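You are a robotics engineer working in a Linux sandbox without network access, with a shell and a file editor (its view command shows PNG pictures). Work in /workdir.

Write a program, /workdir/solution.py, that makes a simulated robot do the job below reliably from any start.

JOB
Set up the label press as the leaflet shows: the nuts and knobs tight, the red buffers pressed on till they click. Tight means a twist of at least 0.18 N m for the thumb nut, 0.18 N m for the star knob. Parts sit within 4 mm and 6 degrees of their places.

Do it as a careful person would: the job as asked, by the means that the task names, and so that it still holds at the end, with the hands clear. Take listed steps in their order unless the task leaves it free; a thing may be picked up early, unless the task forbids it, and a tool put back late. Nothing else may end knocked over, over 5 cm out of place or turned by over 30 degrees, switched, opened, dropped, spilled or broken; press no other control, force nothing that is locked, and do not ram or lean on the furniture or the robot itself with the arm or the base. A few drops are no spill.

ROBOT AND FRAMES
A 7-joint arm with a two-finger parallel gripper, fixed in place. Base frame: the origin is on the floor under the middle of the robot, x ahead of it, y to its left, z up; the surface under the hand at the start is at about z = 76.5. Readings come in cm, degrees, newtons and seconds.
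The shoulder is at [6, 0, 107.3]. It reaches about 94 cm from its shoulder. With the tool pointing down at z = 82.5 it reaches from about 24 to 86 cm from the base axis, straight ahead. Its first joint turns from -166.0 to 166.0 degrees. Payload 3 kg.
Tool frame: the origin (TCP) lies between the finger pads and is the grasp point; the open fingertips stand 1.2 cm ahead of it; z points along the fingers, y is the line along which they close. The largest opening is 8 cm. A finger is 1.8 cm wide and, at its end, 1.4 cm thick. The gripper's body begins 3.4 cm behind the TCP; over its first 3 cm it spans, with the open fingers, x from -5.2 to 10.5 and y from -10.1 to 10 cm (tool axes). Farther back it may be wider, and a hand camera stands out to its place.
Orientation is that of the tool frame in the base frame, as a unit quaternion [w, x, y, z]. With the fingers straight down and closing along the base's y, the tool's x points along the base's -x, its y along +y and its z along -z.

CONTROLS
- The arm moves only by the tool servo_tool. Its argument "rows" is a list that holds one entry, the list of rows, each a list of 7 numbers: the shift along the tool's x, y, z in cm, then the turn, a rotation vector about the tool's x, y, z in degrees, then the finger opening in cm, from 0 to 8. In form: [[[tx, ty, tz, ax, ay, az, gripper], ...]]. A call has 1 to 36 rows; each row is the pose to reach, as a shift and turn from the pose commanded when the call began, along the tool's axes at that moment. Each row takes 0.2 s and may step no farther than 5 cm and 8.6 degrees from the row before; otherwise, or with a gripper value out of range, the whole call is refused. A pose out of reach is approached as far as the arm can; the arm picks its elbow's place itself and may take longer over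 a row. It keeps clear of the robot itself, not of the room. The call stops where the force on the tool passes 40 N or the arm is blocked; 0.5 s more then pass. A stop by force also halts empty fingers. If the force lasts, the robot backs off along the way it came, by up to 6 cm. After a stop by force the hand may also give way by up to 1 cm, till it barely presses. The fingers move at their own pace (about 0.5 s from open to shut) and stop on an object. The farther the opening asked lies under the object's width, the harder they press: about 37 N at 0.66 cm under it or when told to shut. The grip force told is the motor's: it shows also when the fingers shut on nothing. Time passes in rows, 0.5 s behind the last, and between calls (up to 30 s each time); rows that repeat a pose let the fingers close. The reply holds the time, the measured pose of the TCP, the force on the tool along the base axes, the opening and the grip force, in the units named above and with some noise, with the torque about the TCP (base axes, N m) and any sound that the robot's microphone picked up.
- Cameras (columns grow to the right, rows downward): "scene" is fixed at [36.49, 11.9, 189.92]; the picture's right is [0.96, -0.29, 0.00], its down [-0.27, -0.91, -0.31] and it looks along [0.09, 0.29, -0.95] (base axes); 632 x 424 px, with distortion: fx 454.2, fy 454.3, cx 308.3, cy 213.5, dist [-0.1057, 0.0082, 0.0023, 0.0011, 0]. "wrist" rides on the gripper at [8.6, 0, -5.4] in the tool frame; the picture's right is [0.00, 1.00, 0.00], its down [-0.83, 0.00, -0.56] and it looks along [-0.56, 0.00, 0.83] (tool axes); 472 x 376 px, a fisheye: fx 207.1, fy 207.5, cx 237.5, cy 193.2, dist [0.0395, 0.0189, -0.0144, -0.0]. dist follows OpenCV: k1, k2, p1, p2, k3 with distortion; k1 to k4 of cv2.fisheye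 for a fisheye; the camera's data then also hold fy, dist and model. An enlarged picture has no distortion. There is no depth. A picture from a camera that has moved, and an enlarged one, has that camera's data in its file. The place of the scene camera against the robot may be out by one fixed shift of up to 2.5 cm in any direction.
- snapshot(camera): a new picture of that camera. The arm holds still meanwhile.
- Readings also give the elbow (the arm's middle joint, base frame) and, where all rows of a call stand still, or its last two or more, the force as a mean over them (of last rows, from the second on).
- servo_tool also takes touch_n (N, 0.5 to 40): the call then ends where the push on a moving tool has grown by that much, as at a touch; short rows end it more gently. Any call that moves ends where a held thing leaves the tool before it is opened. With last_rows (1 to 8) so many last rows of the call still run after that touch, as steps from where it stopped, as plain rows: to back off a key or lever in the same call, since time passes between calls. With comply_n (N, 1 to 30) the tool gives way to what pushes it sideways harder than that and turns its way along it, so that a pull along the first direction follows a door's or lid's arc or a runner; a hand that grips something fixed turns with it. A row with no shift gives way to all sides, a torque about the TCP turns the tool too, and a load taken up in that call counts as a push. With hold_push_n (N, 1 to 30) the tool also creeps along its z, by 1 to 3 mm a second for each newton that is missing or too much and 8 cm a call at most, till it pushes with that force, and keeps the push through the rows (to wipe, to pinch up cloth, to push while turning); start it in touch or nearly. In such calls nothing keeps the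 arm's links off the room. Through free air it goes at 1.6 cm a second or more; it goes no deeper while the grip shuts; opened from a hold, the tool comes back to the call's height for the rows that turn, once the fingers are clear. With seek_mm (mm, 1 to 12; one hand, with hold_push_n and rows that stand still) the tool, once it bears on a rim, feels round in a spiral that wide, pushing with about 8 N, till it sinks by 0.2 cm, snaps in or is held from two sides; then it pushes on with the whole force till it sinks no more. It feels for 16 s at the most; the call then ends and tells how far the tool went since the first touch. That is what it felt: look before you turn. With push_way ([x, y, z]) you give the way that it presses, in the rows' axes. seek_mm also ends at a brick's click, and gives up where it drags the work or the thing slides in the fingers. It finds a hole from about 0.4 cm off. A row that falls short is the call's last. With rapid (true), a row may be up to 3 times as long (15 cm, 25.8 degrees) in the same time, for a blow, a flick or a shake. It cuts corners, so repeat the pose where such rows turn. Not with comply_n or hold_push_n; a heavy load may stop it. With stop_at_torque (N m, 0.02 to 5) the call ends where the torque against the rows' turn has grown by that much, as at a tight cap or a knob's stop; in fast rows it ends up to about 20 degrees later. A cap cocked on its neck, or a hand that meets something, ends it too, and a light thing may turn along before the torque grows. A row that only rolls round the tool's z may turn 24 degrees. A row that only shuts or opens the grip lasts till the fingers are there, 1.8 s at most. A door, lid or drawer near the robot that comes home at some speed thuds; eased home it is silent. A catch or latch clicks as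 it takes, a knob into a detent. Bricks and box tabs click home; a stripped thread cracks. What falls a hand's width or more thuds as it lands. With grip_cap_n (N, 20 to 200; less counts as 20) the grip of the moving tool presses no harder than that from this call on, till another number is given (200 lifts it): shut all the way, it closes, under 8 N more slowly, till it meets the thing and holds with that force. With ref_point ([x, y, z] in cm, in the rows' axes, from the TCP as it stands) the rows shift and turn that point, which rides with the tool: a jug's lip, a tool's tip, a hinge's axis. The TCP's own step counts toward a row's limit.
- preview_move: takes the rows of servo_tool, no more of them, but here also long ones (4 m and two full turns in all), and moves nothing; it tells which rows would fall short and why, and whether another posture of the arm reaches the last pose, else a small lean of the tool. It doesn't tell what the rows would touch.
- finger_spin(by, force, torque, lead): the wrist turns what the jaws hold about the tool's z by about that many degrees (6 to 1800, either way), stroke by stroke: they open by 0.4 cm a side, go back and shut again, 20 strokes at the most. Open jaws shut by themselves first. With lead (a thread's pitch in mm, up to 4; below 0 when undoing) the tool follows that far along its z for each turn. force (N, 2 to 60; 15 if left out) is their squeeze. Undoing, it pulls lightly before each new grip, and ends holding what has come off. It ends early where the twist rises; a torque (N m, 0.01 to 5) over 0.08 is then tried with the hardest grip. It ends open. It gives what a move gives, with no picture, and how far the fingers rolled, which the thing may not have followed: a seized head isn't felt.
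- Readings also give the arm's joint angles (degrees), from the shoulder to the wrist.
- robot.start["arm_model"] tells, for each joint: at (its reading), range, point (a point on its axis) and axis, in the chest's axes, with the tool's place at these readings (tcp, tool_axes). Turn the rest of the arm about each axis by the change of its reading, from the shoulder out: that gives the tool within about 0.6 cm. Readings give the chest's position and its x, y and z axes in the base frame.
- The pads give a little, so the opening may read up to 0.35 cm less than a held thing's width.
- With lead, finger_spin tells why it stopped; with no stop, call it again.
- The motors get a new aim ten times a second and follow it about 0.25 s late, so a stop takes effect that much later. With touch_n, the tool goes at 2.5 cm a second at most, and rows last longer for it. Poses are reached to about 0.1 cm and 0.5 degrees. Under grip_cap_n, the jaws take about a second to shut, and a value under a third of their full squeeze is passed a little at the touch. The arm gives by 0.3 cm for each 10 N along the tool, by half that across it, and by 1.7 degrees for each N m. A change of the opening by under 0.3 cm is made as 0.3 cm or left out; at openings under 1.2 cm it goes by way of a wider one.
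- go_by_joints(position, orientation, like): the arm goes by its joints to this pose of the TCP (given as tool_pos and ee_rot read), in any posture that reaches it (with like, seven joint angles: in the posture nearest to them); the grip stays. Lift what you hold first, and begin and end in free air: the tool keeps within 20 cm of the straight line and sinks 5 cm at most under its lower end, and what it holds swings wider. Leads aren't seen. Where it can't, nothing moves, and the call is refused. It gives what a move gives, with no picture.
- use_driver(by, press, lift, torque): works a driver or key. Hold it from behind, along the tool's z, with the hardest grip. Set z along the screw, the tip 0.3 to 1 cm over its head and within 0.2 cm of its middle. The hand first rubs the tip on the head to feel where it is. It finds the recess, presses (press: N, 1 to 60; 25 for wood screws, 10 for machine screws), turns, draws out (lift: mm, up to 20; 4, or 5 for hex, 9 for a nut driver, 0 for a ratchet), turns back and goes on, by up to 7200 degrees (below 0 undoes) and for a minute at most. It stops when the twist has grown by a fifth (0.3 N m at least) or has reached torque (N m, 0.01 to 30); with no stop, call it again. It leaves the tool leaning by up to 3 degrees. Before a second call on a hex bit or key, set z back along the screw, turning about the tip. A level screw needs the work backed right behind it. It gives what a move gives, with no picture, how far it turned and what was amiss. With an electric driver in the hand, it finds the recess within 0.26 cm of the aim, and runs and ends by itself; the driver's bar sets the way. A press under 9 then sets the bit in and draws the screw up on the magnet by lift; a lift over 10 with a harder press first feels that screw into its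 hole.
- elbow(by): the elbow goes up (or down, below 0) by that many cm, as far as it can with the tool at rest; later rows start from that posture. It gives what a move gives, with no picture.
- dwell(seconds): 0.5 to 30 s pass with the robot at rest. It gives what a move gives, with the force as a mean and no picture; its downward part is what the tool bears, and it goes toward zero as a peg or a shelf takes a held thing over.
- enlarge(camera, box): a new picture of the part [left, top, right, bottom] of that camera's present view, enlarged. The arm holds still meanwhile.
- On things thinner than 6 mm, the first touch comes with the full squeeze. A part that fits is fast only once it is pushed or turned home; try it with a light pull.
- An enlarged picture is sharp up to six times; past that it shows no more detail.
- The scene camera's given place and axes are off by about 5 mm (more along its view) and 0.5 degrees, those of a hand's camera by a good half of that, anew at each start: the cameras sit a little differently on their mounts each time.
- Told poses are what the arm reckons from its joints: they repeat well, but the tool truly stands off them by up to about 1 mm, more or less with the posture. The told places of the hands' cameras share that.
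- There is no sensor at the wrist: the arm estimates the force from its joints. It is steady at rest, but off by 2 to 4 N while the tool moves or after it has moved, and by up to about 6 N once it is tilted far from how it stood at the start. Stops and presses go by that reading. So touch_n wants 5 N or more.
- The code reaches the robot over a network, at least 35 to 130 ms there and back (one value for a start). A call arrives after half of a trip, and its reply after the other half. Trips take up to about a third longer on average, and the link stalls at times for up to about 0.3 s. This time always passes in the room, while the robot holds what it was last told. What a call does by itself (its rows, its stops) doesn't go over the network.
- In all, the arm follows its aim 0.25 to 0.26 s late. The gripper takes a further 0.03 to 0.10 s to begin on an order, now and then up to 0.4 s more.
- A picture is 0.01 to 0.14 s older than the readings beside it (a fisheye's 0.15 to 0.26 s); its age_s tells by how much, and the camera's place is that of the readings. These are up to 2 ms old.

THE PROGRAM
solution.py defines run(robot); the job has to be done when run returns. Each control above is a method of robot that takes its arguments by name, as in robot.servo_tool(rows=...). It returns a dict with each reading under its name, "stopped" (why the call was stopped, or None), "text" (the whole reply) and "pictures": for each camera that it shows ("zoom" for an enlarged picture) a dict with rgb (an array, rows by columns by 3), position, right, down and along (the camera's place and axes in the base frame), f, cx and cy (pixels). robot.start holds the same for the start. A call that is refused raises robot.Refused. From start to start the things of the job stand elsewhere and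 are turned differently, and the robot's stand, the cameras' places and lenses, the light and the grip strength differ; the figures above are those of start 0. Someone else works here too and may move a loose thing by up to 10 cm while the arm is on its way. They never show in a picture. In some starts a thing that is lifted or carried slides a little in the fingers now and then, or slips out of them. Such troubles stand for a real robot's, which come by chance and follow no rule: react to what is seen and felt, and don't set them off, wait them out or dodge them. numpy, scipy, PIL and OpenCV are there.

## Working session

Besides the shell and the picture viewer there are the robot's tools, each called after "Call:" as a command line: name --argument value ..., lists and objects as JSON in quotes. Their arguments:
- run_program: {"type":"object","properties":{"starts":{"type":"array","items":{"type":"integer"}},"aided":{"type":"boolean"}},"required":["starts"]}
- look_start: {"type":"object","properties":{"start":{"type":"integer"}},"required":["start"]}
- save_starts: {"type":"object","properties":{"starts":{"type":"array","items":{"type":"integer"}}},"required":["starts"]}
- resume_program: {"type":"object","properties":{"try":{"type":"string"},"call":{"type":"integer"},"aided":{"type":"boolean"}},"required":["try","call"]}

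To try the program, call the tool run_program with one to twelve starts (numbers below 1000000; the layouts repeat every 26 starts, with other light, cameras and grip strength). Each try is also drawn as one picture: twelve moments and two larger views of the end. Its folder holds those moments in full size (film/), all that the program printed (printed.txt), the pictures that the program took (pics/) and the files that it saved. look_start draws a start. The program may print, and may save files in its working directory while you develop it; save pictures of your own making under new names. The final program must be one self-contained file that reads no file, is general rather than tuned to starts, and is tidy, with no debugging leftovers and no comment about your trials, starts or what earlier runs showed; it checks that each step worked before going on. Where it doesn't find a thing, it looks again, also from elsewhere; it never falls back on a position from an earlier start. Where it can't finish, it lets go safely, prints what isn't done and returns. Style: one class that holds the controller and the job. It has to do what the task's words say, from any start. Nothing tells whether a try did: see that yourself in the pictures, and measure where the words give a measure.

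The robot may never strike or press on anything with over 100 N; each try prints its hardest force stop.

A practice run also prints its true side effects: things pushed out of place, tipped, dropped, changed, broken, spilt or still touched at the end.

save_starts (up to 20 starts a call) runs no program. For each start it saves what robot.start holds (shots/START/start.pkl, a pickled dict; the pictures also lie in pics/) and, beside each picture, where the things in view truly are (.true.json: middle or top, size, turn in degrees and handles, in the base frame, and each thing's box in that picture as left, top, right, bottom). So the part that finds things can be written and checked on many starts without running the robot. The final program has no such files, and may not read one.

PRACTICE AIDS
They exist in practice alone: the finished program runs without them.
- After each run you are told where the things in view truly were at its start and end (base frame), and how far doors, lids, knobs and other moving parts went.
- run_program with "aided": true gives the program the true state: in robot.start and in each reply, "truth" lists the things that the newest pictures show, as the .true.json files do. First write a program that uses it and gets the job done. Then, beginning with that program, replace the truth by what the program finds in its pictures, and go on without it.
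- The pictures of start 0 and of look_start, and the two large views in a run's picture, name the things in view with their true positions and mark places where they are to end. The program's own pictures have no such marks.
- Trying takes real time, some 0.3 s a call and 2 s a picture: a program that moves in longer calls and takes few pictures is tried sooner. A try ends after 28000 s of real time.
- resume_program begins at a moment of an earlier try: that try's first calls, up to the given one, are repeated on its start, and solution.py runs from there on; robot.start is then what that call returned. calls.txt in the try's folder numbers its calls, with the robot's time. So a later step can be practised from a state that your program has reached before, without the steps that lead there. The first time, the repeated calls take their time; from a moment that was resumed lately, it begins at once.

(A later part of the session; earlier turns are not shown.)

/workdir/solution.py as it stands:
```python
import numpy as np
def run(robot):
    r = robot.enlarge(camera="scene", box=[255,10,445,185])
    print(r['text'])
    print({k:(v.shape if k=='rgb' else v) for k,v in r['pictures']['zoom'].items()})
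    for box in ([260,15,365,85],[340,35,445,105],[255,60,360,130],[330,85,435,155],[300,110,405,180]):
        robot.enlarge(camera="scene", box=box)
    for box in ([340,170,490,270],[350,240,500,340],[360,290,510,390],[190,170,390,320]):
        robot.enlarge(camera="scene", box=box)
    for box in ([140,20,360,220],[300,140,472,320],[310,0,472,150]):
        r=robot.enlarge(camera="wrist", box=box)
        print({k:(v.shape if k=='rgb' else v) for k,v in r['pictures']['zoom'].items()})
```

```bash
cd /workdir && mkdir -p dev && cat > dev/mont.py <<'EOF'
import sys, cv2, numpy as np
def mont(files, out, cols=2, scale=1.0):
    ims=[cv2.imread(f) if isinstance(f,str) else f for f in files]
    if scale!=1: ims=[cv2.resize(i,None,fx=scale,fy=scale,interpolation=cv2.INTER_AREA if scale<1 else cv2.INTER_CUBIC) for i in ims]
    h=max(i.shape[0] for i in ims); w=max(i.shape[1] for i in ims)
    rows=(len(ims)+cols-1)//cols
    M=np.zeros((rows*h,cols*w,3),np.uint8)
    for k,i in enumerate(ims):
        r,c=divmod(k,cols); M[r*h:r*h+i.shape[0],c*w:c*w+i.shape[1]]=i
    cv2.imwrite(out,M)
if __name__=='__main__':
    mont(sys.argv[4:],sys.argv[1],int(sys.argv[2]),float(sys.argv[3]))
EOF
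python3 dev/mont.py dev/m1.png 2 1 shots/{1,2,3,4,5,6}/pics/000_scene.png
python3 dev/mont.py dev/m2.png 2 1 shots/{7,8,9,10,11,12}/pics/000_scene.png
python3 - <<'EOF'
import json,pickle
for s in range(13):
    d=pickle.load(open(f'shots/{s}/start.pkl','rb'))
    print(s,d['tool_pos'],d['ee_rot'],d['chest position'],d['joint angles'], d['pictures']['scene']['position'], d['pictures']['scene']['rgb'].shape, d['pictures']['wrist']['rgb'].shape, d['pictures']['wrist']['f'], d['pictures']['wrist']['position'], d['pictures']['wrist']['along'])
    t=json.load(open(f'shots/{s}/pics/000_scene.true.json'))['things']
    for x in sorted(t,key=lambda x:x['name']): print('   ',x['name'],x['centre'],x['size'],x['yaw'],x['tilt'],x['foot_top_z'], {k:v for k,v in x.items() if k not in('name','centre','size','yaw','tilt','foot_top_z','box')})
EOF
```

```text
0 [33.46, 43.84, 110.91] [0.0, -0.001, 1.0, 0.0] [-0.0, -0.01, 107.3] [57.6, -6.7, 0.3, 120.6, 0.0, 66.1, 57.8] [ 36.49  11.9  189.92] (424, 632, 3) (376, 472, 3) 207.1 [ 24.78  43.93 116.29] [ 5.623e-01  7.000e-04 -8.269e-01]
    bearing block [61.4, 51.8, 76.0] [2.2, 6.2, 3.0] 68.0 0 [74.5, 77.5] {}
    bearing block [66.7, 23.2, 76.0] [2.2, 6.2, 3.0] -10.0 0 [74.5, 77.5] {}
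    bearing strap [69.8, 1.9, 75.0] [2.2, 6.2, 1.0] -103.0 0 [74.5, 75.5] {}
    bearing strap [86.8, 35.6, 75.0] [2.2, 6.2, 1.0] 89.0 0 [74.5, 75.5] {}
    guide peg [64.8, 32.5, 77.2] [1.5, 1.5, 5.4] -33.0 0 [74.5, 79.9] {}
    guide peg [47.4, 61.1, 77.2] [1.5, 1.5, 5.4] -95.0 0 [74.5, 79.9] {}
    hinge arm [6.4, 70.4, 76.4] [20.0, 7.7, 3.8] -52.0 0 [74.5, 78.3] {}
    label platen [57.2, 26.9, 75.3] [11.0, 5.6, 1.6] 56.0 0 [74.5, 76.1] {}
    label screen [23.5, 83.1, 75.3] [20.0, 17.2, 1.6] -115.0 0 [74.5, 76.1] {}
    label squeegee [70.1, 15.9, 77.2] [8.0, 1.8, 5.5] -149.0 0 [74.5, 80.0] {}
    rubber buffer [31.0, 29.9, 75.4] [1.6, 1.6, 1.8] 84.0 0 [74.5, 76.3] {}
    rubber buffer [45.1, 21.1, 75.4] [1.6, 1.6, 1.8] 155.0 0 [74.5, 76.3] {}
    screen clamp [7.3, 55.9, 75.0] [11.0, 2.0, 1.0] -66.0 0 [74.5, 75.5] {}
    sealed ink pot [72.2, 44.7, 76.6] [4.2, 4.2, 4.2] 18.0 0 [74.5, 78.7] {}
    thumb nut [22.1, 38.2, 75.2] [2.6, 2.6, 1.5] 50.0 0 [74.5, 76.0] {}
    thumb nut [77.6, 7.0, 75.2] [2.6, 2.6, 1.5] -170.0 0 [74.5, 76.0] {}
1 [46.52, 13.79, 101.41] [0.0, 0.0, 1.0, 0.0] [0.0, 0.0, 107.3] [17.9, -16.4, 0.9, 145.5, 0.3, 50.9, 18.5] [-54.34  58.64 146.15] (424, 632, 3) (376, 472, 3) 207.1 [ 37.98  13.72 106.77] [ 5.635e-01  2.000e-04 -8.261e-01]
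    bearing block [78.0, 37.8, 76.0] [2.2, 6.2, 3.0] 52.0 0 [74.5, 77.5] {}
    bearing block [47.7, 23.2, 76.0] [2.2, 6.2, 3.0] -155.0 0 [74.5, 77.5] {}
    bearing strap [55.4, 6.9, 75.0] [2.2, 6.2, 1.0] 58.0 0 [74.5, 75.5] {}
    bearing strap [71.3, 9.0, 75.0] [2.2, 6.2, 1.0] -73.0 0 [74.5, 75.5] {}
    guide peg [44.1, 17.9, 77.2] [1.5, 1.5, 5.4] -166.0 0 [74.5, 79.9] {}
    guide peg [67.8, 23.1, 77.2] [1.5, 1.5, 5.4] 166.0 0 [74.5, 79.9] {}
    hinge arm [6.2, 62.4, 76.4] [20.0, 7.7, 3.8] -45.0 0 [74.5, 78.3] {}
    label platen [57.6, 15.2, 75.3] [11.0, 5.6, 1.6] -50.0 0 [74.5, 76.1] {}
    label screen [17.9, 82.2, 75.3] [20.0, 17.2, 1.6] 156.0 0 [74.5, 76.1] {}
    label squeegee [70.0, 40.8, 77.2] [8.0, 1.8, 5.5] -136.0 0 [74.5, 80.0] {}
    rubber buffer [68.4, 3.6, 75.4] [1.6, 1.6, 1.8] -146.0 0 [74.5, 76.3] {}
    rubber buffer [54.6, 29.7, 75.4] [1.6, 1.6, 1.8] 86.0 0 [74.5, 76.3] {}
    screen clamp [3.6, 53.1, 75.0] [11.0, 2.0, 1.0] -45.0 0 [74.5, 75.5] {}
    sealed ink pot [81.7, 13.2, 76.6] [4.2, 4.2, 4.2] 162.0 0 [74.5, 78.7] {}
    thumb nut [31.5, 21.2, 75.2] [2.6, 2.6, 1.5] 147.0 0 [74.5, 76.0] {}
    thumb nut [64.3, 0.4, 75.2] [2.6, 2.6, 1.5] -111.0 0 [74.5, 76.0] {}
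2 [42.98, 10.98, 107.91] [0.0, 0.002, 1.0, 0.0] [0.01, -0.01, 107.31] [15.0, -29.0, 1.4, 146.4, 0.8, 62.6, 16.1] [ 34.42   7.07 190.44] (424, 632, 3) (376, 472, 3) 207.1 [ 34.34  11.1  113.27] [ 0.5609  0.     -0.8279]
    bearing block [85.7, 27.3, 76.0] [2.2, 6.2, 3.0] 41.0 0 [74.5, 77.5] {}
    bearing block [70.5, 35.2, 76.0] [2.2, 6.2, 3.0] -136.0 0 [74.5, 77.5] {}
    bearing strap [69.9, -9.1, 75.0] [2.2, 6.2, 1.0] 164.0 0 [74.5, 75.5] {}
    bearing strap [57.1, 17.6, 75.0] [2.2, 6.2, 1.0] -113.0 0 [74.5, 75.5] {}
    guide peg [81.0, 10.1, 77.2] [1.5, 1.5, 5.4] -122.0 0 [74.5, 79.9] {}
    guide peg [65.6, 39.4, 77.2] [1.5, 1.5, 5.4] 69.0 0 [74.5, 79.9] {}
    hinge arm [17.7, 47.3, 76.4] [20.0, 7.7, 3.8] 24.0 0 [74.5, 78.3] {}
    label platen [68.5, 18.3, 75.3] [11.0, 5.6, 1.6] -40.0 0 [74.5, 76.1] {}
    label screen [27.9, 72.4, 75.3] [20.0, 17.2, 1.6] 23.0 0 [74.5, 76.1] {}
    label squeegee [76.2, -1.5, 77.2] [8.0, 1.8, 5.5] -137.0 0 [74.5, 80.0] {}
    rubber buffer [53.7, 12.1, 75.4] [1.6, 1.6, 1.8] -114.0 0 [74.5, 76.3] {}
    rubber buffer [43.5, 7.1, 75.4] [1.6, 1.6, 1.8] 23.0 0 [74.5, 76.3] {}
    screen clamp [1.5, 60.4, 75.0] [11.0, 2.0, 1.0] -79.0 0 [74.5, 75.5] {}
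    sealed ink pot [87.3, 11.6, 76.6] [4.2, 4.2, 4.2] -170.0 0 [74.5, 78.7] {}
    thumb nut [48.9, 10.4, 75.2] [2.6, 2.6, 1.5] 70.0 0 [74.5, 76.0] {}
    thumb nut [67.5, -1.6, 75.2] [2.6, 2.6, 1.5] -52.0 0 [74.5, 76.0] {}
3 [39.42, 11.52, 107.27] [0.0, 0.001, 1.0, 0.0] [-0.0, -0.01, 107.29] [22.8, -35.3, -3.5, 151.9, -2.2, 63.3, 21.0] [-57.3   50.84 184.32] (424, 632, 3) (376, 472, 3) 207.1 [ 30.84  11.59 112.67] [ 0.5622  0.     -0.827 ]
    bearing block [46.0, 16.7, 76.0] [2.2, 6.2, 3.0] 180.0 0 [74.5, 77.5] {}
    bearing block [49.6, 8.4, 76.0] [2.2, 6.2, 3.0] -72.0 0 [74.5, 77.5] {}
    bearing strap [52.3, 22.7, 75.0] [2.2, 6.2, 1.0] 132.0 0 [74.5, 75.5] {}
    bearing strap [80.0, 31.8, 75.0] [2.2, 6.2, 1.0] -106.0 0 [74.5, 75.5] {}
    guide peg [61.9, 43.6, 77.2] [1.5, 1.5, 5.4] -113.0 0 [74.5, 79.9] {}
    guide peg [45.0, 61.2, 77.2] [1.5, 1.5, 5.4] 10.0 0 [74.5, 79.9] {}
    hinge arm [5.1, 65.4, 76.4] [20.0, 7.7, 3.8] -44.0 0 [74.5, 78.3] {}
    label platen [61.3, 27.3, 75.3] [11.0, 5.6, 1.6] -41.0 0 [74.5, 76.1] {}
    label screen [27.1, 81.4, 75.3] [20.0, 17.2, 1.6] 71.0 0 [74.5, 76.1] {}
    label squeegee [69.8, 2.4, 77.2] [8.0, 1.8, 5.5] -156.0 0 [74.5, 80.0] {}
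    rubber buffer [39.5, 13.8, 75.4] [1.6, 1.6, 1.8] 7.0 0 [74.5, 76.3] {}
    rubber buffer [74.8, 44.4, 75.4] [1.6, 1.6, 1.8] -163.0 0 [74.5, 76.3] {}
    screen clamp [-1.8, 58.0, 75.0] [11.0, 2.0, 1.0] -15.0 0 [74.5, 75.5] {}
    sealed ink pot [66.4, 16.0, 76.6] [4.2, 4.2, 4.2] 74.0 0 [74.5, 78.7] {}
    thumb nut [53.1, 49.4, 75.2] [2.6, 2.6, 1.5] -59.0 0 [74.5, 76.0] {}
    thumb nut [43.2, 22.1, 75.2] [2.6, 2.6, 1.5] 137.0 0 [74.5, 76.0] {}
4 [37.33, 30.95, 110.51] [0.0, 0.0, 1.0, -0.001] [-0.02, -0.01, 107.32] [44.4, -20.0, 0.2, 134.8, 0.1, 65.3, 44.6] [ 22.62  15.56 190.48] (424, 632, 3) (376, 472, 3) 207.1 [ 28.6   30.94 115.9 ] [ 0.5615 -0.     -0.8274]
    bearing block [53.8, 19.9, 76.0] [2.2, 6.2, 3.0] -179.0 0 [74.5, 77.5] {}
    bearing block [85.4, 20.6, 76.0] [2.2, 6.2, 3.0] 110.0 0 [74.5, 77.5] {}
    bearing strap [35.1, 17.6, 75.0] [2.2, 6.2, 1.0] -104.0 0 [74.5, 75.5] {}
    bearing strap [61.9, 8.8, 75.0] [2.2, 6.2, 1.0] 139.0 0 [74.5, 75.5] {}
    guide peg [75.6, 35.9, 77.2] [1.5, 1.5, 5.4] 63.0 0 [74.5, 79.9] {}
    guide peg [80.2, 25.0, 77.2] [1.5, 1.5, 5.4] 34.0 0 [74.5, 79.9] {}
    hinge arm [9.0, 61.2, 76.4] [20.0, 7.7, 3.8] -57.0 0 [74.5, 78.3] {}
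    label platen [62.5, 23.1, 75.3] [11.0, 5.6, 1.6] -37.0 0 [74.5, 76.1] {}
    label screen [21.4, 76.0, 75.3] [20.0, 17.2, 1.6] -59.0 0 [74.5, 76.1] {}
    label squeegee [62.8, 42.2, 77.2] [8.0, 1.8, 5.5] 103.0 0 [74.5, 80.0] {}
    rubber buffer [59.3, -5.9, 75.4] [1.6, 1.6, 1.8] -93.0 0 [74.5, 76.3] {}
    rubber buffer [77.4, 29.0, 75.4] [1.6, 1.6, 1.8] 51.0 0 [74.5, 76.3] {}
    screen clamp [8.5, 47.2, 75.0] [11.0, 2.0, 1.0] -25.0 0 [74.5, 75.5] {}
    sealed ink pot [69.1, 13.3, 76.6] [4.2, 4.2, 4.2] 87.0 0 [74.5, 78.7] {}
    thumb nut [54.5, 9.9, 75.2] [2.6, 2.6, 1.5] 15.0 0 [74.5, 76.0] {}
    thumb nut [67.5, -0.1, 75.2] [2.6, 2.6, 1.5] 149.0 0 [74.5, 76.0] {}
5 [40.02, 27.45, 109.62] [0.0, 0.0, 1.0, 0.0] [0.01, 0.02, 107.29] [38.2, -20.3, 0.7, 136.4, 0.3, 63.9, 38.7] [ 45.06  11.81 190.43] (424, 632, 3) (376, 472, 3) 207.1 [ 31.46  27.45 114.99] [ 0.5624 -0.0009 -0.8268]
    bearing block [66.6, 17.5, 76.0] [2.2, 6.2, 3.0] 5.0 0 [74.5, 77.5] {}
    bearing block [92.6, 11.2, 76.0] [2.2, 6.2, 3.0] 11.0 0 [74.5, 77.5] {}
    bearing strap [57.6, 8.7, 75.0] [2.2, 6.2, 1.0] -69.0 0 [74.5, 75.5] {}
    bearing strap [90.0, 1.5, 75.0] [2.2, 6.2, 1.0] 58.0 0 [74.5, 75.5] {}
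    guide peg [76.6, 36.1, 77.2] [1.5, 1.5, 5.4] -144.0 0 [74.5, 79.9] {}
    guide peg [72.5, 39.8, 77.2] [1.5, 1.5, 5.4] 73.0 0 [74.5, 79.9] {}
    hinge arm [25.9, 55.9, 76.4] [20.0, 7.7, 3.8] 146.0 0 [74.5, 78.3] {}
    label platen [74.6, 20.2, 75.3] [11.0, 5.6, 1.6] -45.0 0 [74.5, 76.1] {}
    label screen [34.8, 71.8, 75.3] [20.0, 17.2, 1.6] -50.0 0 [74.5, 76.1] {}
    label squeegee [67.4, 38.5, 77.2] [8.0, 1.8, 5.5] 141.0 0 [74.5, 80.0] {}
    rubber buffer [75.3, 11.8, 75.4] [1.6, 1.6, 1.8] -30.0 0 [74.5, 76.3] {}
    rubber buffer [61.4, 14.2, 75.4] [1.6, 1.6, 1.8] 35.0 0 [74.5, 76.3] {}
    screen clamp [10.0, 54.2, 75.0] [11.0, 2.0, 1.0] -16.0 0 [74.5, 75.5] {}
    sealed ink pot [88.3, 31.8, 76.6] [4.2, 4.2, 4.2] -179.0 0 [74.5, 78.7] {}
    thumb nut [69.7, 1.8, 75.2] [2.6, 2.6, 1.5] 140.0 0 [74.5, 76.0] {}
    thumb nut [42.6, 17.3, 75.2] [2.6, 2.6, 1.5] -67.0 0 [74.5, 76.0] {}
6 [42.34, -11.37, 106.97] [0.0, 0.0, 1.0, 0.0] [0.0, 0.01, 107.31] [-16.2, -29.5, -1.1, 148.2, -0.6, 61.3, -16.9] [  4.54  13.71 223.24] (424, 632, 3) (376, 472, 3) 207.1 [ 33.66 -11.45 112.32] [ 5.625e-01  5.000e-04 -8.268e-01]
    bearing block [66.4, -8.5, 76.0] [2.2, 6.2, 3.0] 91.0 0 [74.5, 77.5] {}
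    bearing block [88.6, 32.7, 76.0] [2.2, 6.2, 3.0] 131.0 0 [74.5, 77.5] {}
    bearing strap [80.4, 28.1, 75.0] [2.2, 6.2, 1.0] 152.0 0 [74.5, 75.5] {}
    bearing strap [57.4, 3.0, 75.0] [2.2, 6.2, 1.0] 77.0 0 [74.5, 75.5] {}
    guide peg [62.7, 40.6, 77.2] [1.5, 1.5, 5.4] -126.0 0 [74.5, 79.9] {}
    guide peg [77.2, 14.5, 77.2] [1.5, 1.5, 5.4] 142.0 0 [74.5, 79.9] {}
    hinge arm [16.0, 53.8, 76.4] [20.0, 7.7, 3.8] -40.0 0 [74.5, 78.3] {}
    label platen [66.0, 17.7, 75.3] [11.0, 5.6, 1.6] -86.0 0 [74.5, 76.1] {}
    label screen [26.4, 69.6, 75.3] [20.0, 17.2, 1.6] -37.0 0 [74.5, 76.1] {}
    label squeegee [77.4, 0.9, 77.2] [8.0, 1.8, 5.5] -123.0 0 [74.5, 80.0] {}
    rubber buffer [54.0, 10.6, 75.4] [1.6, 1.6, 1.8] 164.0 0 [74.5, 76.3] {}
    rubber buffer [66.0, 2.8, 75.4] [1.6, 1.6, 1.8] 3.0 0 [74.5, 76.3] {}
    screen clamp [2.3, 52.5, 75.0] [11.0, 2.0, 1.0] -70.0 0 [74.5, 75.5] {}
    sealed ink pot [71.4, 8.6, 76.6] [4.2, 4.2, 4.2] -58.0 0 [74.5, 78.7] {}
    thumb nut [85.9, 21.7, 75.2] [2.6, 2.6, 1.5] 155.0 0 [74.5, 76.0] {}
    thumb nut [64.7, 35.6, 75.2] [2.6, 2.6, 1.5] 139.0 0 [74.5, 76.0] {}
7 [34.61, 33.98, 105.49] [-0.001, 0.0, 1.0, 0.0] [-0.01, 0.01, 107.29] [54.1, -16.7, -4.0, 139.3, -1.3, 57.4, 50.9] [ 11.56  11.63 184.97] (424, 632, 3) (376, 472, 3) 207.1 [ 25.88  33.99 110.86] [ 5.612e-01 -2.000e-04 -8.277e-01]
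    bearing block [61.7, 39.2, 76.0] [2.2, 6.2, 3.0] -104.0 0 [74.5, 77.5] {}
    bearing block [58.4, -3.3, 76.0] [2.2, 6.2, 3.0] 152.0 0 [74.5, 77.5] {}
    bearing strap [76.7, 12.5, 75.0] [2.2, 6.2, 1.0] 154.0 0 [74.5, 75.5] {}
    bearing strap [52.7, 0.0, 75.0] [2.2, 6.2, 1.0] -64.0 0 [74.5, 75.5] {}
    guide peg [41.7, 13.9, 77.2] [1.5, 1.5, 5.4] 80.0 0 [74.5, 79.9] {}
    guide peg [76.2, 36.9, 77.2] [1.5, 1.5, 5.4] -86.0 0 [74.5, 79.9] {}
    hinge arm [7.9, 54.8, 76.4] [20.0, 7.7, 3.8] -51.0 0 [74.5, 78.3] {}
    label platen [59.9, 17.2, 75.3] [11.0, 5.6, 1.6] -53.0 0 [74.5, 76.1] {}
    label screen [25.1, 71.5, 75.3] [20.0, 17.2, 1.6] -30.0 0 [74.5, 76.1] {}
    label squeegee [77.9, 31.9, 77.2] [8.0, 1.8, 5.5] -115.0 0 [74.5, 80.0] {}
    rubber buffer [70.4, 9.8, 75.4] [1.6, 1.6, 1.8] -72.0 0 [74.5, 76.3] {}
    rubber buffer [36.2, 9.2, 75.4] [1.6, 1.6, 1.8] 65.0 0 [74.5, 76.3] {}
    screen clamp [3.6, 47.2, 75.0] [11.0, 2.0, 1.0] 130.0 0 [74.5, 75.5] {}
    sealed ink pot [56.2, 7.9, 76.6] [4.2, 4.2, 4.2] -15.0 0 [74.5, 78.7] {}
    thumb nut [51.0, 12.8, 75.2] [2.6, 2.6, 1.5] -178.0 0 [74.5, 76.0] {}
    thumb nut [67.2, 4.7, 75.2] [2.6, 2.6, 1.5] -36.0 0 [74.5, 76.0] {}
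8 [36.31, -19.66, 103.39] [0.0, 0.0, 1.0, 0.0] [0.0, -0.0, 107.29] [-22.3, -31.4, -10.6, 154.7, -6.6, 56.4, -27.7] [ 35.99 -13.84 184.61] (424, 632, 3) (376, 472, 3) 207.1 [ 27.78 -19.6  108.75] [ 5.628e-01 -1.000e-04 -8.265e-01]
    bearing block [85.1, 0.2, 76.0] [2.2, 6.2, 3.0] -14.0 0 [74.5, 77.5] {}
    bearing block [63.7, -4.1, 76.0] [2.2, 6.2, 3.0] -139.0 0 [74.5, 77.5] {}
    bearing strap [69.0, 0.5, 75.0] [2.2, 6.2, 1.0] -32.0 0 [74.5, 75.5] {}
    bearing strap [75.0, 7.6, 75.0] [2.2, 6.2, 1.0] 139.0 0 [74.5, 75.5] {}
    guide peg [56.0, 52.6, 77.2] [1.5, 1.5, 5.4] 154.0 0 [74.5, 79.9] {}
    guide peg [64.7, 39.3, 77.2] [1.5, 1.5, 5.4] -81.0 0 [74.5, 79.9] {}
    hinge arm [14.9, 52.9, 76.4] [20.0, 7.7, 3.8] -45.0 0 [74.5, 78.3] {}
    label platen [67.9, 15.9, 75.3] [11.0, 5.6, 1.6] -60.0 0 [74.5, 76.1] {}
    label screen [31.9, 64.6, 75.3] [20.0, 17.2, 1.6] -60.0 0 [74.5, 76.1] {}
    label squeegee [76.1, -2.9, 77.2] [8.0, 1.8, 5.5] 94.0 0 [74.5, 80.0] {}
    rubber buffer [57.7, -4.8, 75.4] [1.6, 1.6, 1.8] -102.0 0 [74.5, 76.3] {}
    rubber buffer [82.3, 28.9, 75.4] [1.6, 1.6, 1.8] 179.0 0 [74.5, 76.3] {}
    screen clamp [19.9, 30.6, 75.0] [11.0, 2.0, 1.0] -51.0 0 [74.5, 75.5] {}
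    sealed ink pot [92.4, 19.6, 76.6] [4.2, 4.2, 4.2] -69.0 0 [74.5, 78.7] {}
    thumb nut [60.7, 5.1, 75.2] [2.6, 2.6, 1.5] 108.0 0 [74.5, 76.0] {}
    thumb nut [33.5, 20.7, 75.2] [2.6, 2.6, 1.5] 144.0 0 [74.5, 76.0] {}
9 [14.87, 52.63, 104.22] [0.0, 0.0, 1.0, 0.0] [0.02, 0.01, 107.28] [79.8, -0.6, 0.6, 123.7, 0.0, 56.9, 80.4] [3.7960e+01 1.2000e-01 1.8623e+02] (424, 632, 3) (376, 472, 3) 207.1 [  6.23  52.74 109.57] [ 5.613e-01 -3.000e-04 -8.276e-01]
    bearing block [38.6, 13.7, 76.0] [2.2, 6.2, 3.0] -101.0 0 [74.5, 77.5] {}
    bearing block [63.3, 0.6, 76.0] [2.2, 6.2, 3.0] 5.0 0 [74.5, 77.5] {}
    bearing strap [54.7, 9.3, 75.0] [2.2, 6.2, 1.0] 52.0 0 [74.5, 75.5] {}
    bearing strap [67.8, 7.6, 75.0] [2.2, 6.2, 1.0] 143.0 0 [74.5, 75.5] {}
    guide peg [43.7, 55.7, 75.2] [1.5, 1.5, 5.4] 137.0 90 [74.2, 76.3] {}
    guide peg [67.6, 39.5, 77.2] [1.5, 1.5, 5.4] 63.0 0 [74.5, 79.9] {}
    hinge arm [6.9, 62.5, 76.4] [20.0, 7.7, 3.8] -42.0 0 [74.5, 78.3] {}
    label platen [58.6, 28.4, 75.3] [11.0, 5.6, 1.6] 138.0 0 [74.5, 76.1] {}
    label screen [20.1, 71.2, 75.3] [20.0, 17.2, 1.6] -43.0 0 [74.5, 76.1] {}
    label squeegee [80.6, 20.6, 77.2] [8.0, 1.8, 5.5] -12.0 0 [74.5, 80.0] {}
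    rubber buffer [44.2, 9.9, 75.4] [1.6, 1.6, 1.8] 37.0 0 [74.5, 76.3] {}
    rubber buffer [30.3, 22.4, 75.4] [1.6, 1.6, 1.8] -67.0 0 [74.5, 76.3] {}
    screen clamp [6.4, 51.7, 75.0] [11.0, 2.0, 1.0] -41.0 0 [74.5, 75.5] {}
    sealed ink pot [61.4, 15.7, 76.6] [4.2, 4.2, 4.2] 115.0 0 [74.5, 78.7] {}
    thumb nut [67.1, 20.6, 75.2] [2.6, 2.6, 1.5] -126.0 0 [74.5, 76.0] {}
    thumb nut [48.5, 6.9, 75.2] [2.6, 2.6, 1.5] 169.0 0 [74.5, 76.0] {}
10 [47.01, -2.28, 100.93] [0.0, -0.001, 1.0, 0.0] [0.02, 0.02, 107.3] [-2.0, -19.0, -1.3, 148.8, -0.5, 50.3, -2.8] [ 12.67  31.08 189.85] (424, 632, 3) (376, 472, 3) 207.1 [ 38.28  -2.27 106.33] [ 0.5613  0.     -0.8276]
    bearing block [49.6, 16.2, 76.0] [2.2, 6.2, 3.0] -105.0 0 [74.5, 77.5] {}
    bearing block [46.4, 58.7, 76.0] [2.2, 6.2, 3.0] 178.0 0 [74.5, 77.5] {}
    bearing strap [65.3, 9.5, 75.0] [2.2, 6.2, 1.0] 39.0 0 [74.5, 75.5] {}
    bearing strap [60.2, 0.7, 75.0] [2.2, 6.2, 1.0] -112.0 0 [74.5, 75.5] {}
    guide peg [73.3, 12.2, 77.2] [1.5, 1.5, 5.4] -34.0 0 [74.5, 79.9] {}
    guide peg [51.7, 27.2, 77.2] [1.5, 1.5, 5.4] -19.0 0 [74.5, 79.9] {}
    hinge arm [4.6, 60.0, 76.4] [20.0, 7.7, 3.8] -54.0 0 [74.5, 78.3] {}
    label platen [59.3, 29.6, 75.3] [11.0, 5.6, 1.6] -44.0 0 [74.5, 76.1] {}
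    label screen [18.1, 80.2, 75.3] [20.0, 17.2, 1.6] -36.0 0 [74.5, 76.1] {}
    label squeegee [74.4, 38.8, 77.2] [8.0, 1.8, 5.5] 19.0 0 [74.5, 80.0] {}
    rubber buffer [49.2, 5.7, 75.4] [1.6, 1.6, 1.8] 63.0 0 [74.5, 76.3] {}
    rubber buffer [66.6, 23.3, 75.4] [1.6, 1.6, 1.8] -25.0 0 [74.5, 76.3] {}
    screen clamp [25.8, 67.4, 75.0] [11.0, 2.0, 1.0] 41.0 0 [74.5, 75.5] {}
    sealed ink pot [76.2, 18.9, 76.6] [4.2, 4.2, 4.2] 56.0 0 [74.5, 78.7] {}
    thumb nut [53.8, 20.1, 75.2] [2.6, 2.6, 1.5] 31.0 0 [74.5, 76.0] {}
    thumb nut [56.0, 46.6, 75.2] [2.6, 2.6, 1.5] 64.0 0 [74.5, 76.0] {}
11 [34.63, 28.5, 111.27] [0.0, -0.001, 1.0, 0.001] [0.01, -0.0, 107.31] [45.7, -27.1, -0.8, 139.8, -0.3, 67.2, 45.1] [ 16.06  11.26 224.83] (424, 632, 3) (376, 472, 3) 207.1 [ 25.91  28.45 116.61] [ 0.563   0.0015 -0.8265]
    bearing block [60.5, 14.2, 76.0] [2.2, 6.2, 3.0] 52.0 0 [74.5, 77.5] {}
    bearing block [52.6, 13.7, 76.0] [2.2, 6.2, 3.0] 44.0 0 [74.5, 77.5] {}
    bearing strap [56.2, 24.5, 75.0] [2.2, 6.2, 1.0] -49.0 0 [74.5, 75.5] {}
    bearing strap [68.7, 8.3, 75.0] [2.2, 6.2, 1.0] 76.0 0 [74.5, 75.5] {}
    guide peg [56.1, 50.7, 77.2] [1.5, 1.5, 5.4] 5.0 0 [74.5, 79.9] {}
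    guide peg [77.2, 13.6, 77.2] [1.5, 1.5, 5.4] -32.0 0 [74.5, 79.9] {}
    hinge arm [12.5, 61.9, 76.4] [20.0, 7.7, 3.8] -11.0 0 [74.5, 78.3] {}
    label platen [68.8, 23.0, 75.3] [11.0, 5.6, 1.6] -58.0 0 [74.5, 76.1] {}
    label screen [27.7, 80.3, 75.3] [20.0, 17.2, 1.6] 63.0 0 [74.5, 76.1] {}
    label squeegee [63.8, -1.1, 77.2] [8.0, 1.8, 5.5] -127.0 0 [74.5, 80.0] {}
    rubber buffer [63.4, 44.7, 75.4] [1.6, 1.6, 1.8] -143.0 0 [74.5, 76.3] {}
    rubber buffer [80.8, 17.4, 75.4] [1.6, 1.6, 1.8] 28.0 0 [74.5, 76.3] {}
    screen clamp [16.1, 41.4, 75.0] [11.0, 2.0, 1.0] 130.0 0 [74.5, 75.5] {}
    sealed ink pot [82.2, 38.0, 76.6] [4.2, 4.2, 4.2] -56.0 0 [74.5, 78.7] {}
    thumb nut [58.3, 6.9, 75.2] [2.6, 2.6, 1.5] -124.0 0 [74.5, 76.0] {}
    thumb nut [36.2, 24.1, 75.2] [2.6, 2.6, 1.5] -139.0 0 [74.5, 76.0] {}
12 [36.62, 42.29, 106.34] [0.0, -0.001, 1.0, 0.0] [0.01, -0.0, 107.3] [53.4, -3.8, 0.6, 124.2, 0.1, 59.6, 53.9] [ 26.84  13.63 189.94] (424, 632, 3) (376, 472, 3) 207.1 [ 27.92  42.31 111.71] [ 5.607e-01  5.000e-04 -8.280e-01]
    bearing block [53.1, 13.7, 76.0] [2.2, 6.2, 3.0] 108.0 0 [74.5, 77.5] {}
    bearing block [42.4, 18.4, 76.0] [2.2, 6.2, 3.0] -115.0 0 [74.5, 77.5] {}
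    bearing strap [81.5, 10.1, 75.0] [2.2, 6.2, 1.0] 88.0 0 [74.5, 75.5] {}
    bearing strap [79.5, -0.2, 75.0] [2.2, 6.2, 1.0] 55.0 0 [74.5, 75.5] {}
    guide peg [58.6, 51.4, 77.2] [1.5, 1.5, 5.4] -17.0 0 [74.5, 79.9] {}
    guide peg [76.2, 5.5, 77.2] [1.5, 1.5, 5.4] 124.0 0 [74.5, 79.9] {}
    hinge arm [17.6, 55.5, 76.4] [20.0, 7.7, 3.8] -43.0 0 [74.5, 78.3] {}
    label platen [69.6, 23.8, 75.3] [11.0, 5.6, 1.6] -36.0 0 [74.5, 76.1] {}
    label screen [27.0, 78.8, 75.3] [20.0, 17.2, 1.6] -15.0 0 [74.5, 76.1] {}
    label squeegee [75.9, 17.5, 77.2] [8.0, 1.8, 5.5] -141.0 0 [74.5, 80.0] {}
    rubber buffer [61.0, 13.8, 75.4] [1.6, 1.6, 1.8] -43.0 0 [74.5, 76.3] {}
    rubber buffer [59.9, 20.5, 75.4] [1.6, 1.6, 1.8] -59.0 0 [74.5, 76.3] {}
    screen clamp [15.3, 44.9, 75.0] [11.0, 2.0, 1.0] 145.0 0 [74.5, 75.5] {}
    sealed ink pot [88.4, 34.3, 76.6] [4.2, 4.2, 4.2] 155.0 0 [74.5, 78.7] {}
    thumb nut [70.8, 37.7, 75.2] [2.6, 2.6, 1.5] -22.0 0 [74.5, 76.0] {}
    thumb nut [65.2, 0.7, 75.2] [2.6, 2.6, 1.5] -79.0 0 [74.5, 76.0] {}
```

View /workdir/dev/m1.png

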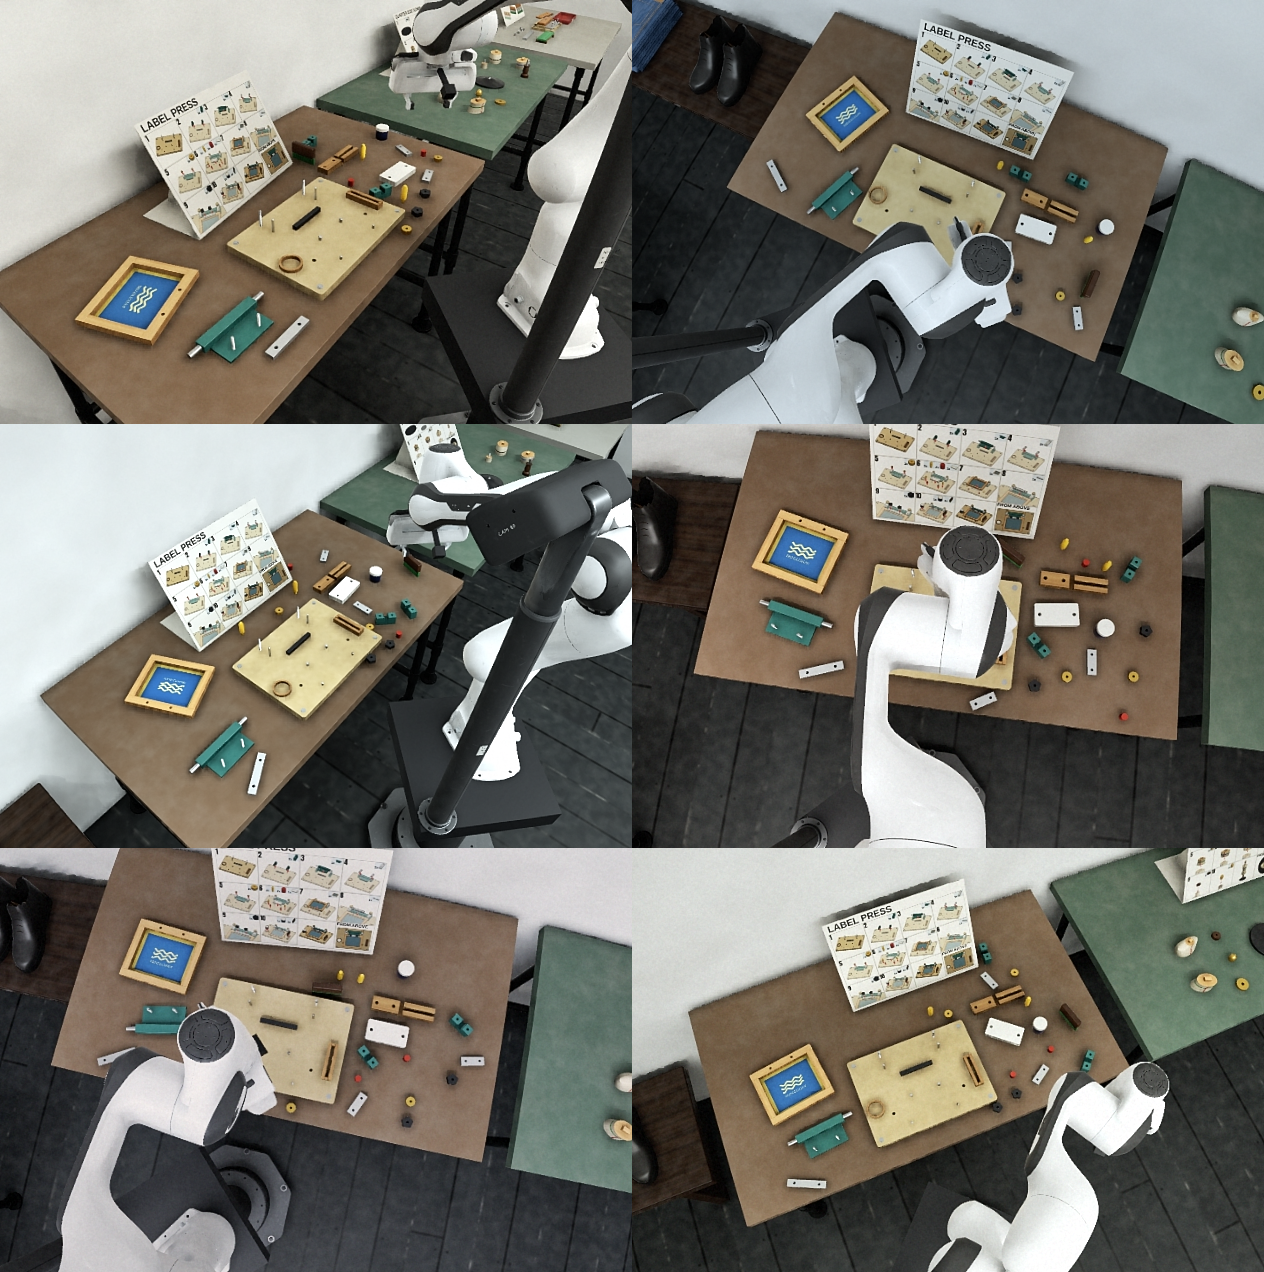

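View /workdir/dev/m2.png

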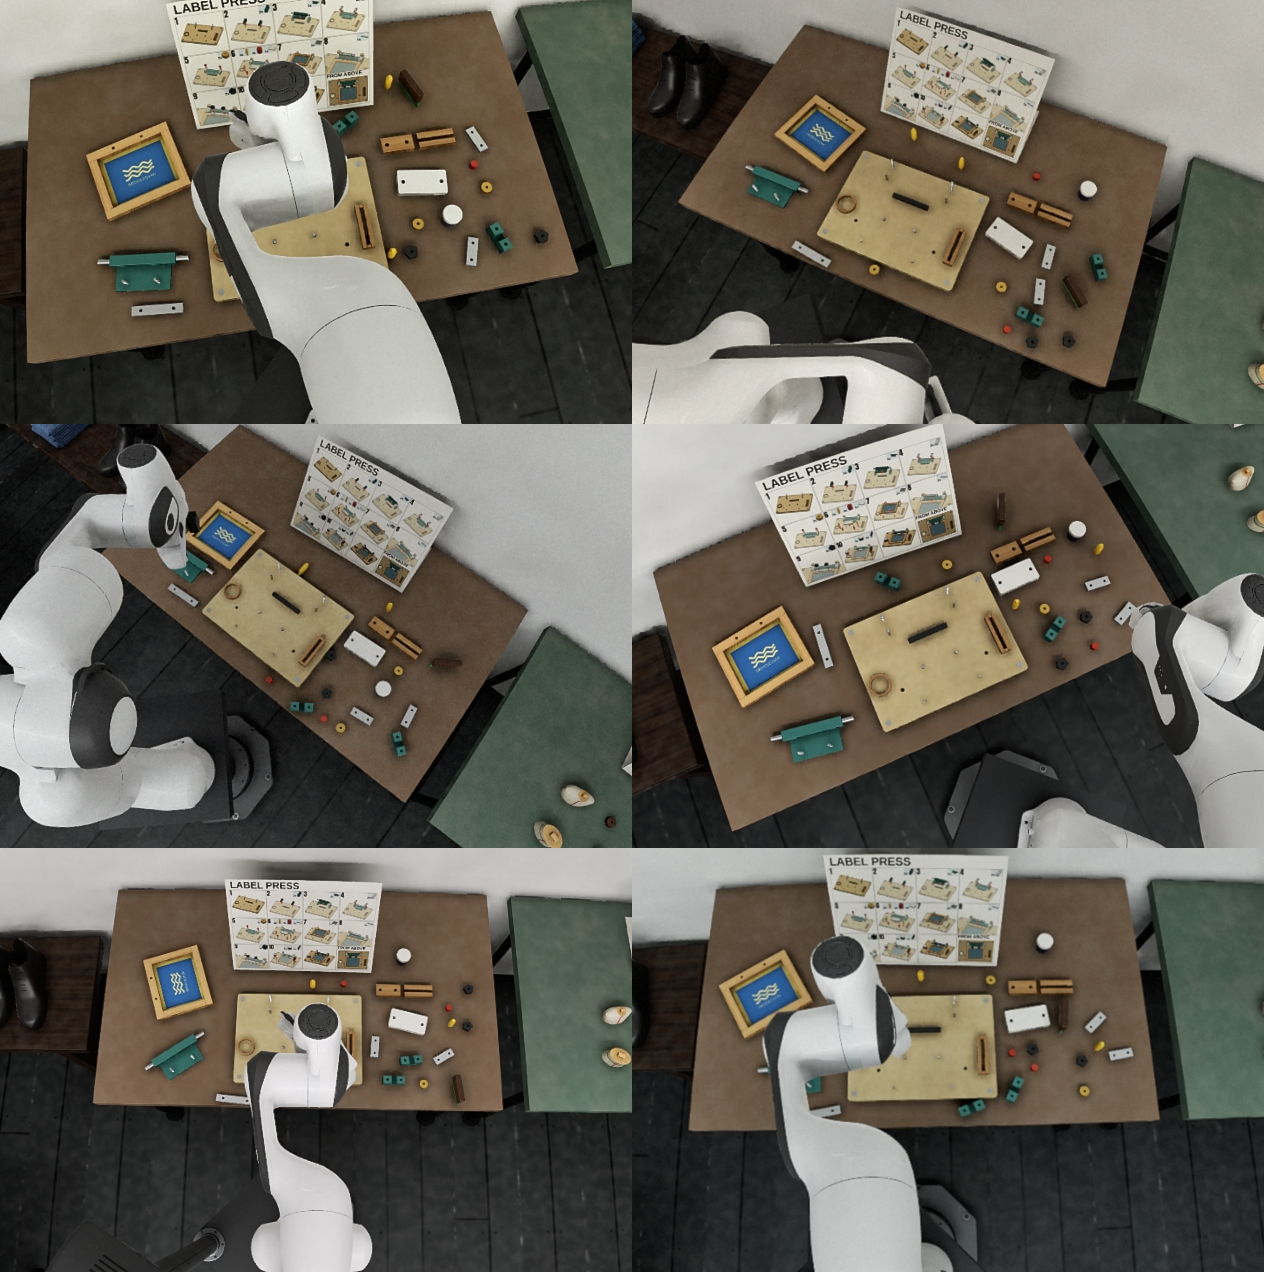

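```bash
cd /workdir && cat > dev/base.py <<'EOF'
import numpy as np, cv2, time, pickle
from scipy.spatial.transform import Rotation as Rot

def down(yaw, tilt=0.0):
    """tool z down; tool x (camera side) points along yaw"""
    a=np.radians(yaw)
    x=np.array([np.cos(a),np.sin(a),0]); z=np.array([0,0,-1.0]); y=np.cross(z,x)
    return np.column_stack([x,y,z])@Rot.from_euler('y',tilt,degrees=True).as_matrix()

class B:
    def __init__(s,robot):
        s.robot=robot; s.r=robot.start; s.g=8.0
    def pose(s):
        q=s.r['ee_rot']; return np.array(s.r['tool_pos']),Rot.from_quat([q[1],q[2],q[3],q[0]]).as_matrix()
    def move(s,p,R=None,g=None,step=4.5,hold=1,**kw):
        p0,R0=s.pose()
        if R is None: R=R0
        if g is not None: s.g=g
        d=R0.T@(np.array(p)-p0); rv=Rot.from_matrix(R0.T@R).as_rotvec(degrees=True)
        n=int(max(1,np.ceil(np.linalg.norm(d)/step),np.ceil(np.linalg.norm(rv)/8)))
        rows=[[*(d*k/n),*(rv*k/n),s.g] for k in list(range(1,n+1))+[n]*hold]
        t=time.time()
        s.r=s.robot.servo_tool(rows=[[[float(v) for v in r] for r in rows]],**kw)
        p1,R1=s.pose()
        print('move',len(rows),'t',s.r['time'],'err',np.round(p1-p,2),np.round(Rot.from_matrix(R.T@R1).as_rotvec(degrees=True),2),s.r['stopped'],'F',s.r['force'],s.r['joint angles'],list(s.r['pictures'].keys()) if 'pictures' in s.r else None,'real %.1f'%(time.time()-t))
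        return s.r
    def cam(s):
        p,R=s.pose(); C=p+R@[8.6,0,-5.4]
        return C,np.array([R@[0,1,0],R@[-0.8269,0,-0.5623],R@[-0.5623,0,0.8269]])
    def px(s,P):
        C,A=s.cam(); v=(np.atleast_2d(P)-C)@A.T
        r=np.hypot(v[:,0],v[:,1]); th=np.arctan2(r,v[:,2]); k=s.robot.start['pictures']['wrist']
        d=k['dist']; td=th*(1+d[0]*th**2+d[1]*th**4+d[2]*th**6+d[3]*th**8)
        return np.column_stack([k['cx']+k['f']*td*v[:,0]/r,k['cy']+k['fy']*td*v[:,1]/r])
    def zoom(s,P,rad):
        C,A=s.cam(); u=s.px(P)[0]; h=max(207*rad/np.linalg.norm(np.array(P)-C),30)
        box=[int(max(0,u[0]-h)),int(max(0,u[1]-h)),int(min(472,u[0]+h)),int(min(376,u[1]+h))]
        t=time.time()
        r=s.robot.enlarge(camera='wrist',box=box)
        z=r['pictures']['zoom']
        print('zoom',box,r['text'][:60],z['f'],z['cx'],z['cy'],z['rgb'].shape,'real %.1f'%(time.time()-t))
        return z
    def view(s,P,yaw,dist,elev=56):
        """camera looks at P from azimuth yaw, tool straight down"""
        R=down(yaw); a=np.radians(yaw); e=np.radians(elev)
        C=np.array(P)+dist*np.array([np.cos(a)*np.cos(e),np.sin(a)*np.cos(e),np.sin(e)])
        return s.move(C-R@[8.6,0,-5.4],R)
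EOF
cat > dev/e1.py <<'EOF'
def run(robot):
    b=B(robot)
    c=np.array([41,42,76.5])
    for yaw,dist,el in ((225,32,75),(180,30,60),(135,30,60),(270,30,60)):
        r=b.view(c,yaw,dist,el)
        print(r['text'])
        t=time.time(); robot.snapshot(camera='wrist'); print('snap',time.time()-t)
        b.zoom(c,18)
        u=np.array([0.7,-0.7,0]);v=np.array([0.7,0.7,0])
        for a in (-10,10):
            for d in (-6,6):
                b.zoom(c+a*u+d*v,9)
EOF
cat dev/base.py dev/e1.py > solution.py
```

```text
(no output)
```

Call:
run_program --starts '[0]'

```text
start 0: the program ran to its end; ended at 14 s after 28 calls; force stops 0; side effects: none; picture: runs/004_start0/film.png
truly, at the start (base frame, cm): bearing block middle [61.4, 51.8, 76.0], turned 68.0 degrees; bearing strap middle [69.8, 1.9, 75.0], turned -103.0 degrees; guide peg middle [64.8, 32.5, 77.2], turned -33.0 degrees; bearing block middle [66.7, 23.2, 76.0], turned -10.0 degrees; bearing strap middle [86.8, 35.6, 75.0], turned 89.0 degrees; guide peg middle [47.4, 61.1, 77.2], turned -95.0 degrees; hinge arm middle [6.4, 70.4, 76.4], turned -52.0 degrees; label platen middle [57.2, 26.9, 75.3], turned 56.0 degrees; label screen middle [23.5, 83.1, 75.3], turned -115.0 degrees; screen clamp middle [7.3, 55.9, 75.0], turned -66.0 degrees; label squeegee middle [70.1, 15.9, 77.2], turned -149.0 degrees; sealed ink pot middle [72.2, 44.7, 76.6], turned 18.0 degrees; thumb nut middle [22.1, 38.2, 75.2], turned 50.0 degrees; rubber buffer middle [31.0, 29.9, 75.4], turned 84.0 degrees; thumb nut middle [77.6, 7.0, 75.2], turned -170.0 degrees; rubber buffer middle [45.1, 21.1, 75.4], turned 155.0 degrees
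truly, at the end (base frame, cm): bearing block middle [61.4, 51.8, 76.0], turned 68.0 degrees; bearing strap middle [69.8, 1.9, 75.0], turned -103.0 degrees; guide peg middle [64.8, 32.5, 77.2], turned -33.0 degrees; bearing block middle [66.7, 23.2, 76.0], turned -10.0 degrees; bearing strap middle [86.8, 35.6, 75.0], turned 89.0 degrees; guide peg middle [47.4, 61.1, 77.2], turned -95.0 degrees; hinge arm middle [6.4, 70.4, 76.4], turned -52.0 degrees; label platen middle [57.2, 26.9, 75.3], turned 56.0 degrees; label screen middle [23.5, 83.1, 75.3], turned -115.0 degrees; screen clamp middle [7.3, 55.9, 75.0], turned -66.0 degrees; label squeegee middle [70.1, 15.9, 77.2], turned -149.0 degrees; sealed ink pot middle [72.2, 44.7, 76.6], turned 18.0 degrees; thumb nut middle [22.1, 38.2, 75.2], turned 50.0 degrees; rubber buffer middle [31.0, 29.9, 75.4], turned 84.0 degrees; thumb nut middle [77.6, 7.0, 75.2], turned -170.0 degrees; rubber buffer middle [45.1, 21.1, 75.4], turned 155.0 degrees
, 3) real 0.7
zoom [110, 138, 221, 249] 3.62 times; it has an f, cx and cy of its own 748.9 531.6 234.7 (472, 472, 3) real 0.8
zoom [171, 182, 271, 283] 4.31 times; it has an f, cx and cy of its own 892.3 315.3 49.8 (472, 472, 3) real 0.8
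move 7 t 8.0 err [0.01 0.02 0.02] [-0.15 -0.06  0.03] None F [-0.2, -1.2, -1.2] [57.7, 8.3, -0.9, 123.7, 0.0, 47.8, 101.8] [] real 1.5
time: 8.0
tool_pos: [36.48, 46.55, 97.1]
ee_rot: [0.001, 0.383, 0.924, 0.001]
force: [-0.2, -1.2, -1.2]
torque: [-0.05, 0.0, -0.04]
width: 8.02
grip_force: 0.0
joint angles: [57.7, 8.3, -0.9, 123.7, 0.0, 47.8, 101.8]
elbow: [12.89, 10.68, 137.4]
joints allow a turn about the tool's z of: [20.0, -310.0]
chest position: [-0.0, 0.0, 107.3]
chest axes: [[1.0, 0.0, 0.0], [0.0, 1.0, -0.0001], [0.0, 0.0001, 1.0]]
snap 0.9477009773254395
zoom [112, 53, 361, 301] 1.43 times; it has an f, cx and cy of its own 297.0 238.3 273.8 (472, 472, 3) real 1.0
zoom [120, 41, 258, 178] 2.50 times; it has an f, cx and cy of its own 517.2 402.7 510.0 (472, 472, 3) real 0.9
zoom [215, 41, 352, 178] 2.52 times; it has an f, cx and cy of its own 521.0 77.2 510.3 (472, 472, 3) real 0.9
zoom [151, 176, 254, 278] 4.16 times; it has an f, cx and cy of its own 861.3 399.5 78.0 (472, 472, 3) real 0.9
zoom [220, 176, 322, 278] 4.21 times; it has an f, cx and cy of its own 871.7 77.7 76.7 (472, 472, 3) real 0.8
move 18 t 13.2 err [ 0.04 -0.01 -0.01] [ 0.16 -0.   -0.16] None F [-0.2, 0.8, -0.9] [44.6, -0.4, 0.8, 135.1, -0.1, 45.2, -44.6] [] real 3.6
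time: 13.2
tool_pos: [41.04, 35.59, 97.07]
ee_rot: [-0.001, 0.708, -0.706, 0.001]
force: [-0.2, 0.8, -0.9]
torque: [-0.15, 0.15, 0.14]
width: 8.02
grip_force: 0.1
joint angles: [44.6, -0.4, 0.8, 135.1, -0.1, 45.2, -44.6]
elbow: [11.62, 5.71, 139.0]
joints allow a turn about the tool's z of: [160.0, -160.0]
chest position: [-0.0, -0.01, 107.3]
chest axes: [[1.0, 0.0, 0.0], [0.0, 1.0, 0.0], [0.0, 0.0, 1.0]]
snap 1.4731504917144775
zoom [113, 53, 362, 302] 1.43 times; it has an f, cx and cy of its own 297.0 235.8 272.5 (472, 472, 3) real 0.9
zoom [253, 138, 364, 249] 3.63 times; it has an f, cx and cy of its own 751.7 -56.6 234.7 (472, 472, 3) real 0.8
zoom [203, 182, 303, 283] 4.32 times; it has an f, cx and cy of its own 894.3 161.0 49.4 (472, 472, 3) real 0.8
zoom [144, 28, 286, 169] 2.42 times; it has an f, cx and cy of its own 500.2 312.7 530.5 (472, 472, 3) real 0.9
zoom [99, 100, 220, 221] 3.07 times; it has an f, cx and cy of its own 635.9 526.0 363.1 (472, 472, 3) real 0.8
```

```bash
cd /workdir && cat runs/003_start0/printed.txt; ls runs/003_start0/pics | wc -l
```

```text
0cat: runs/003_start0/printed.txt: No such file or directory
ls: cannot access 'runs/003_start0/pics': No such file or directory
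```

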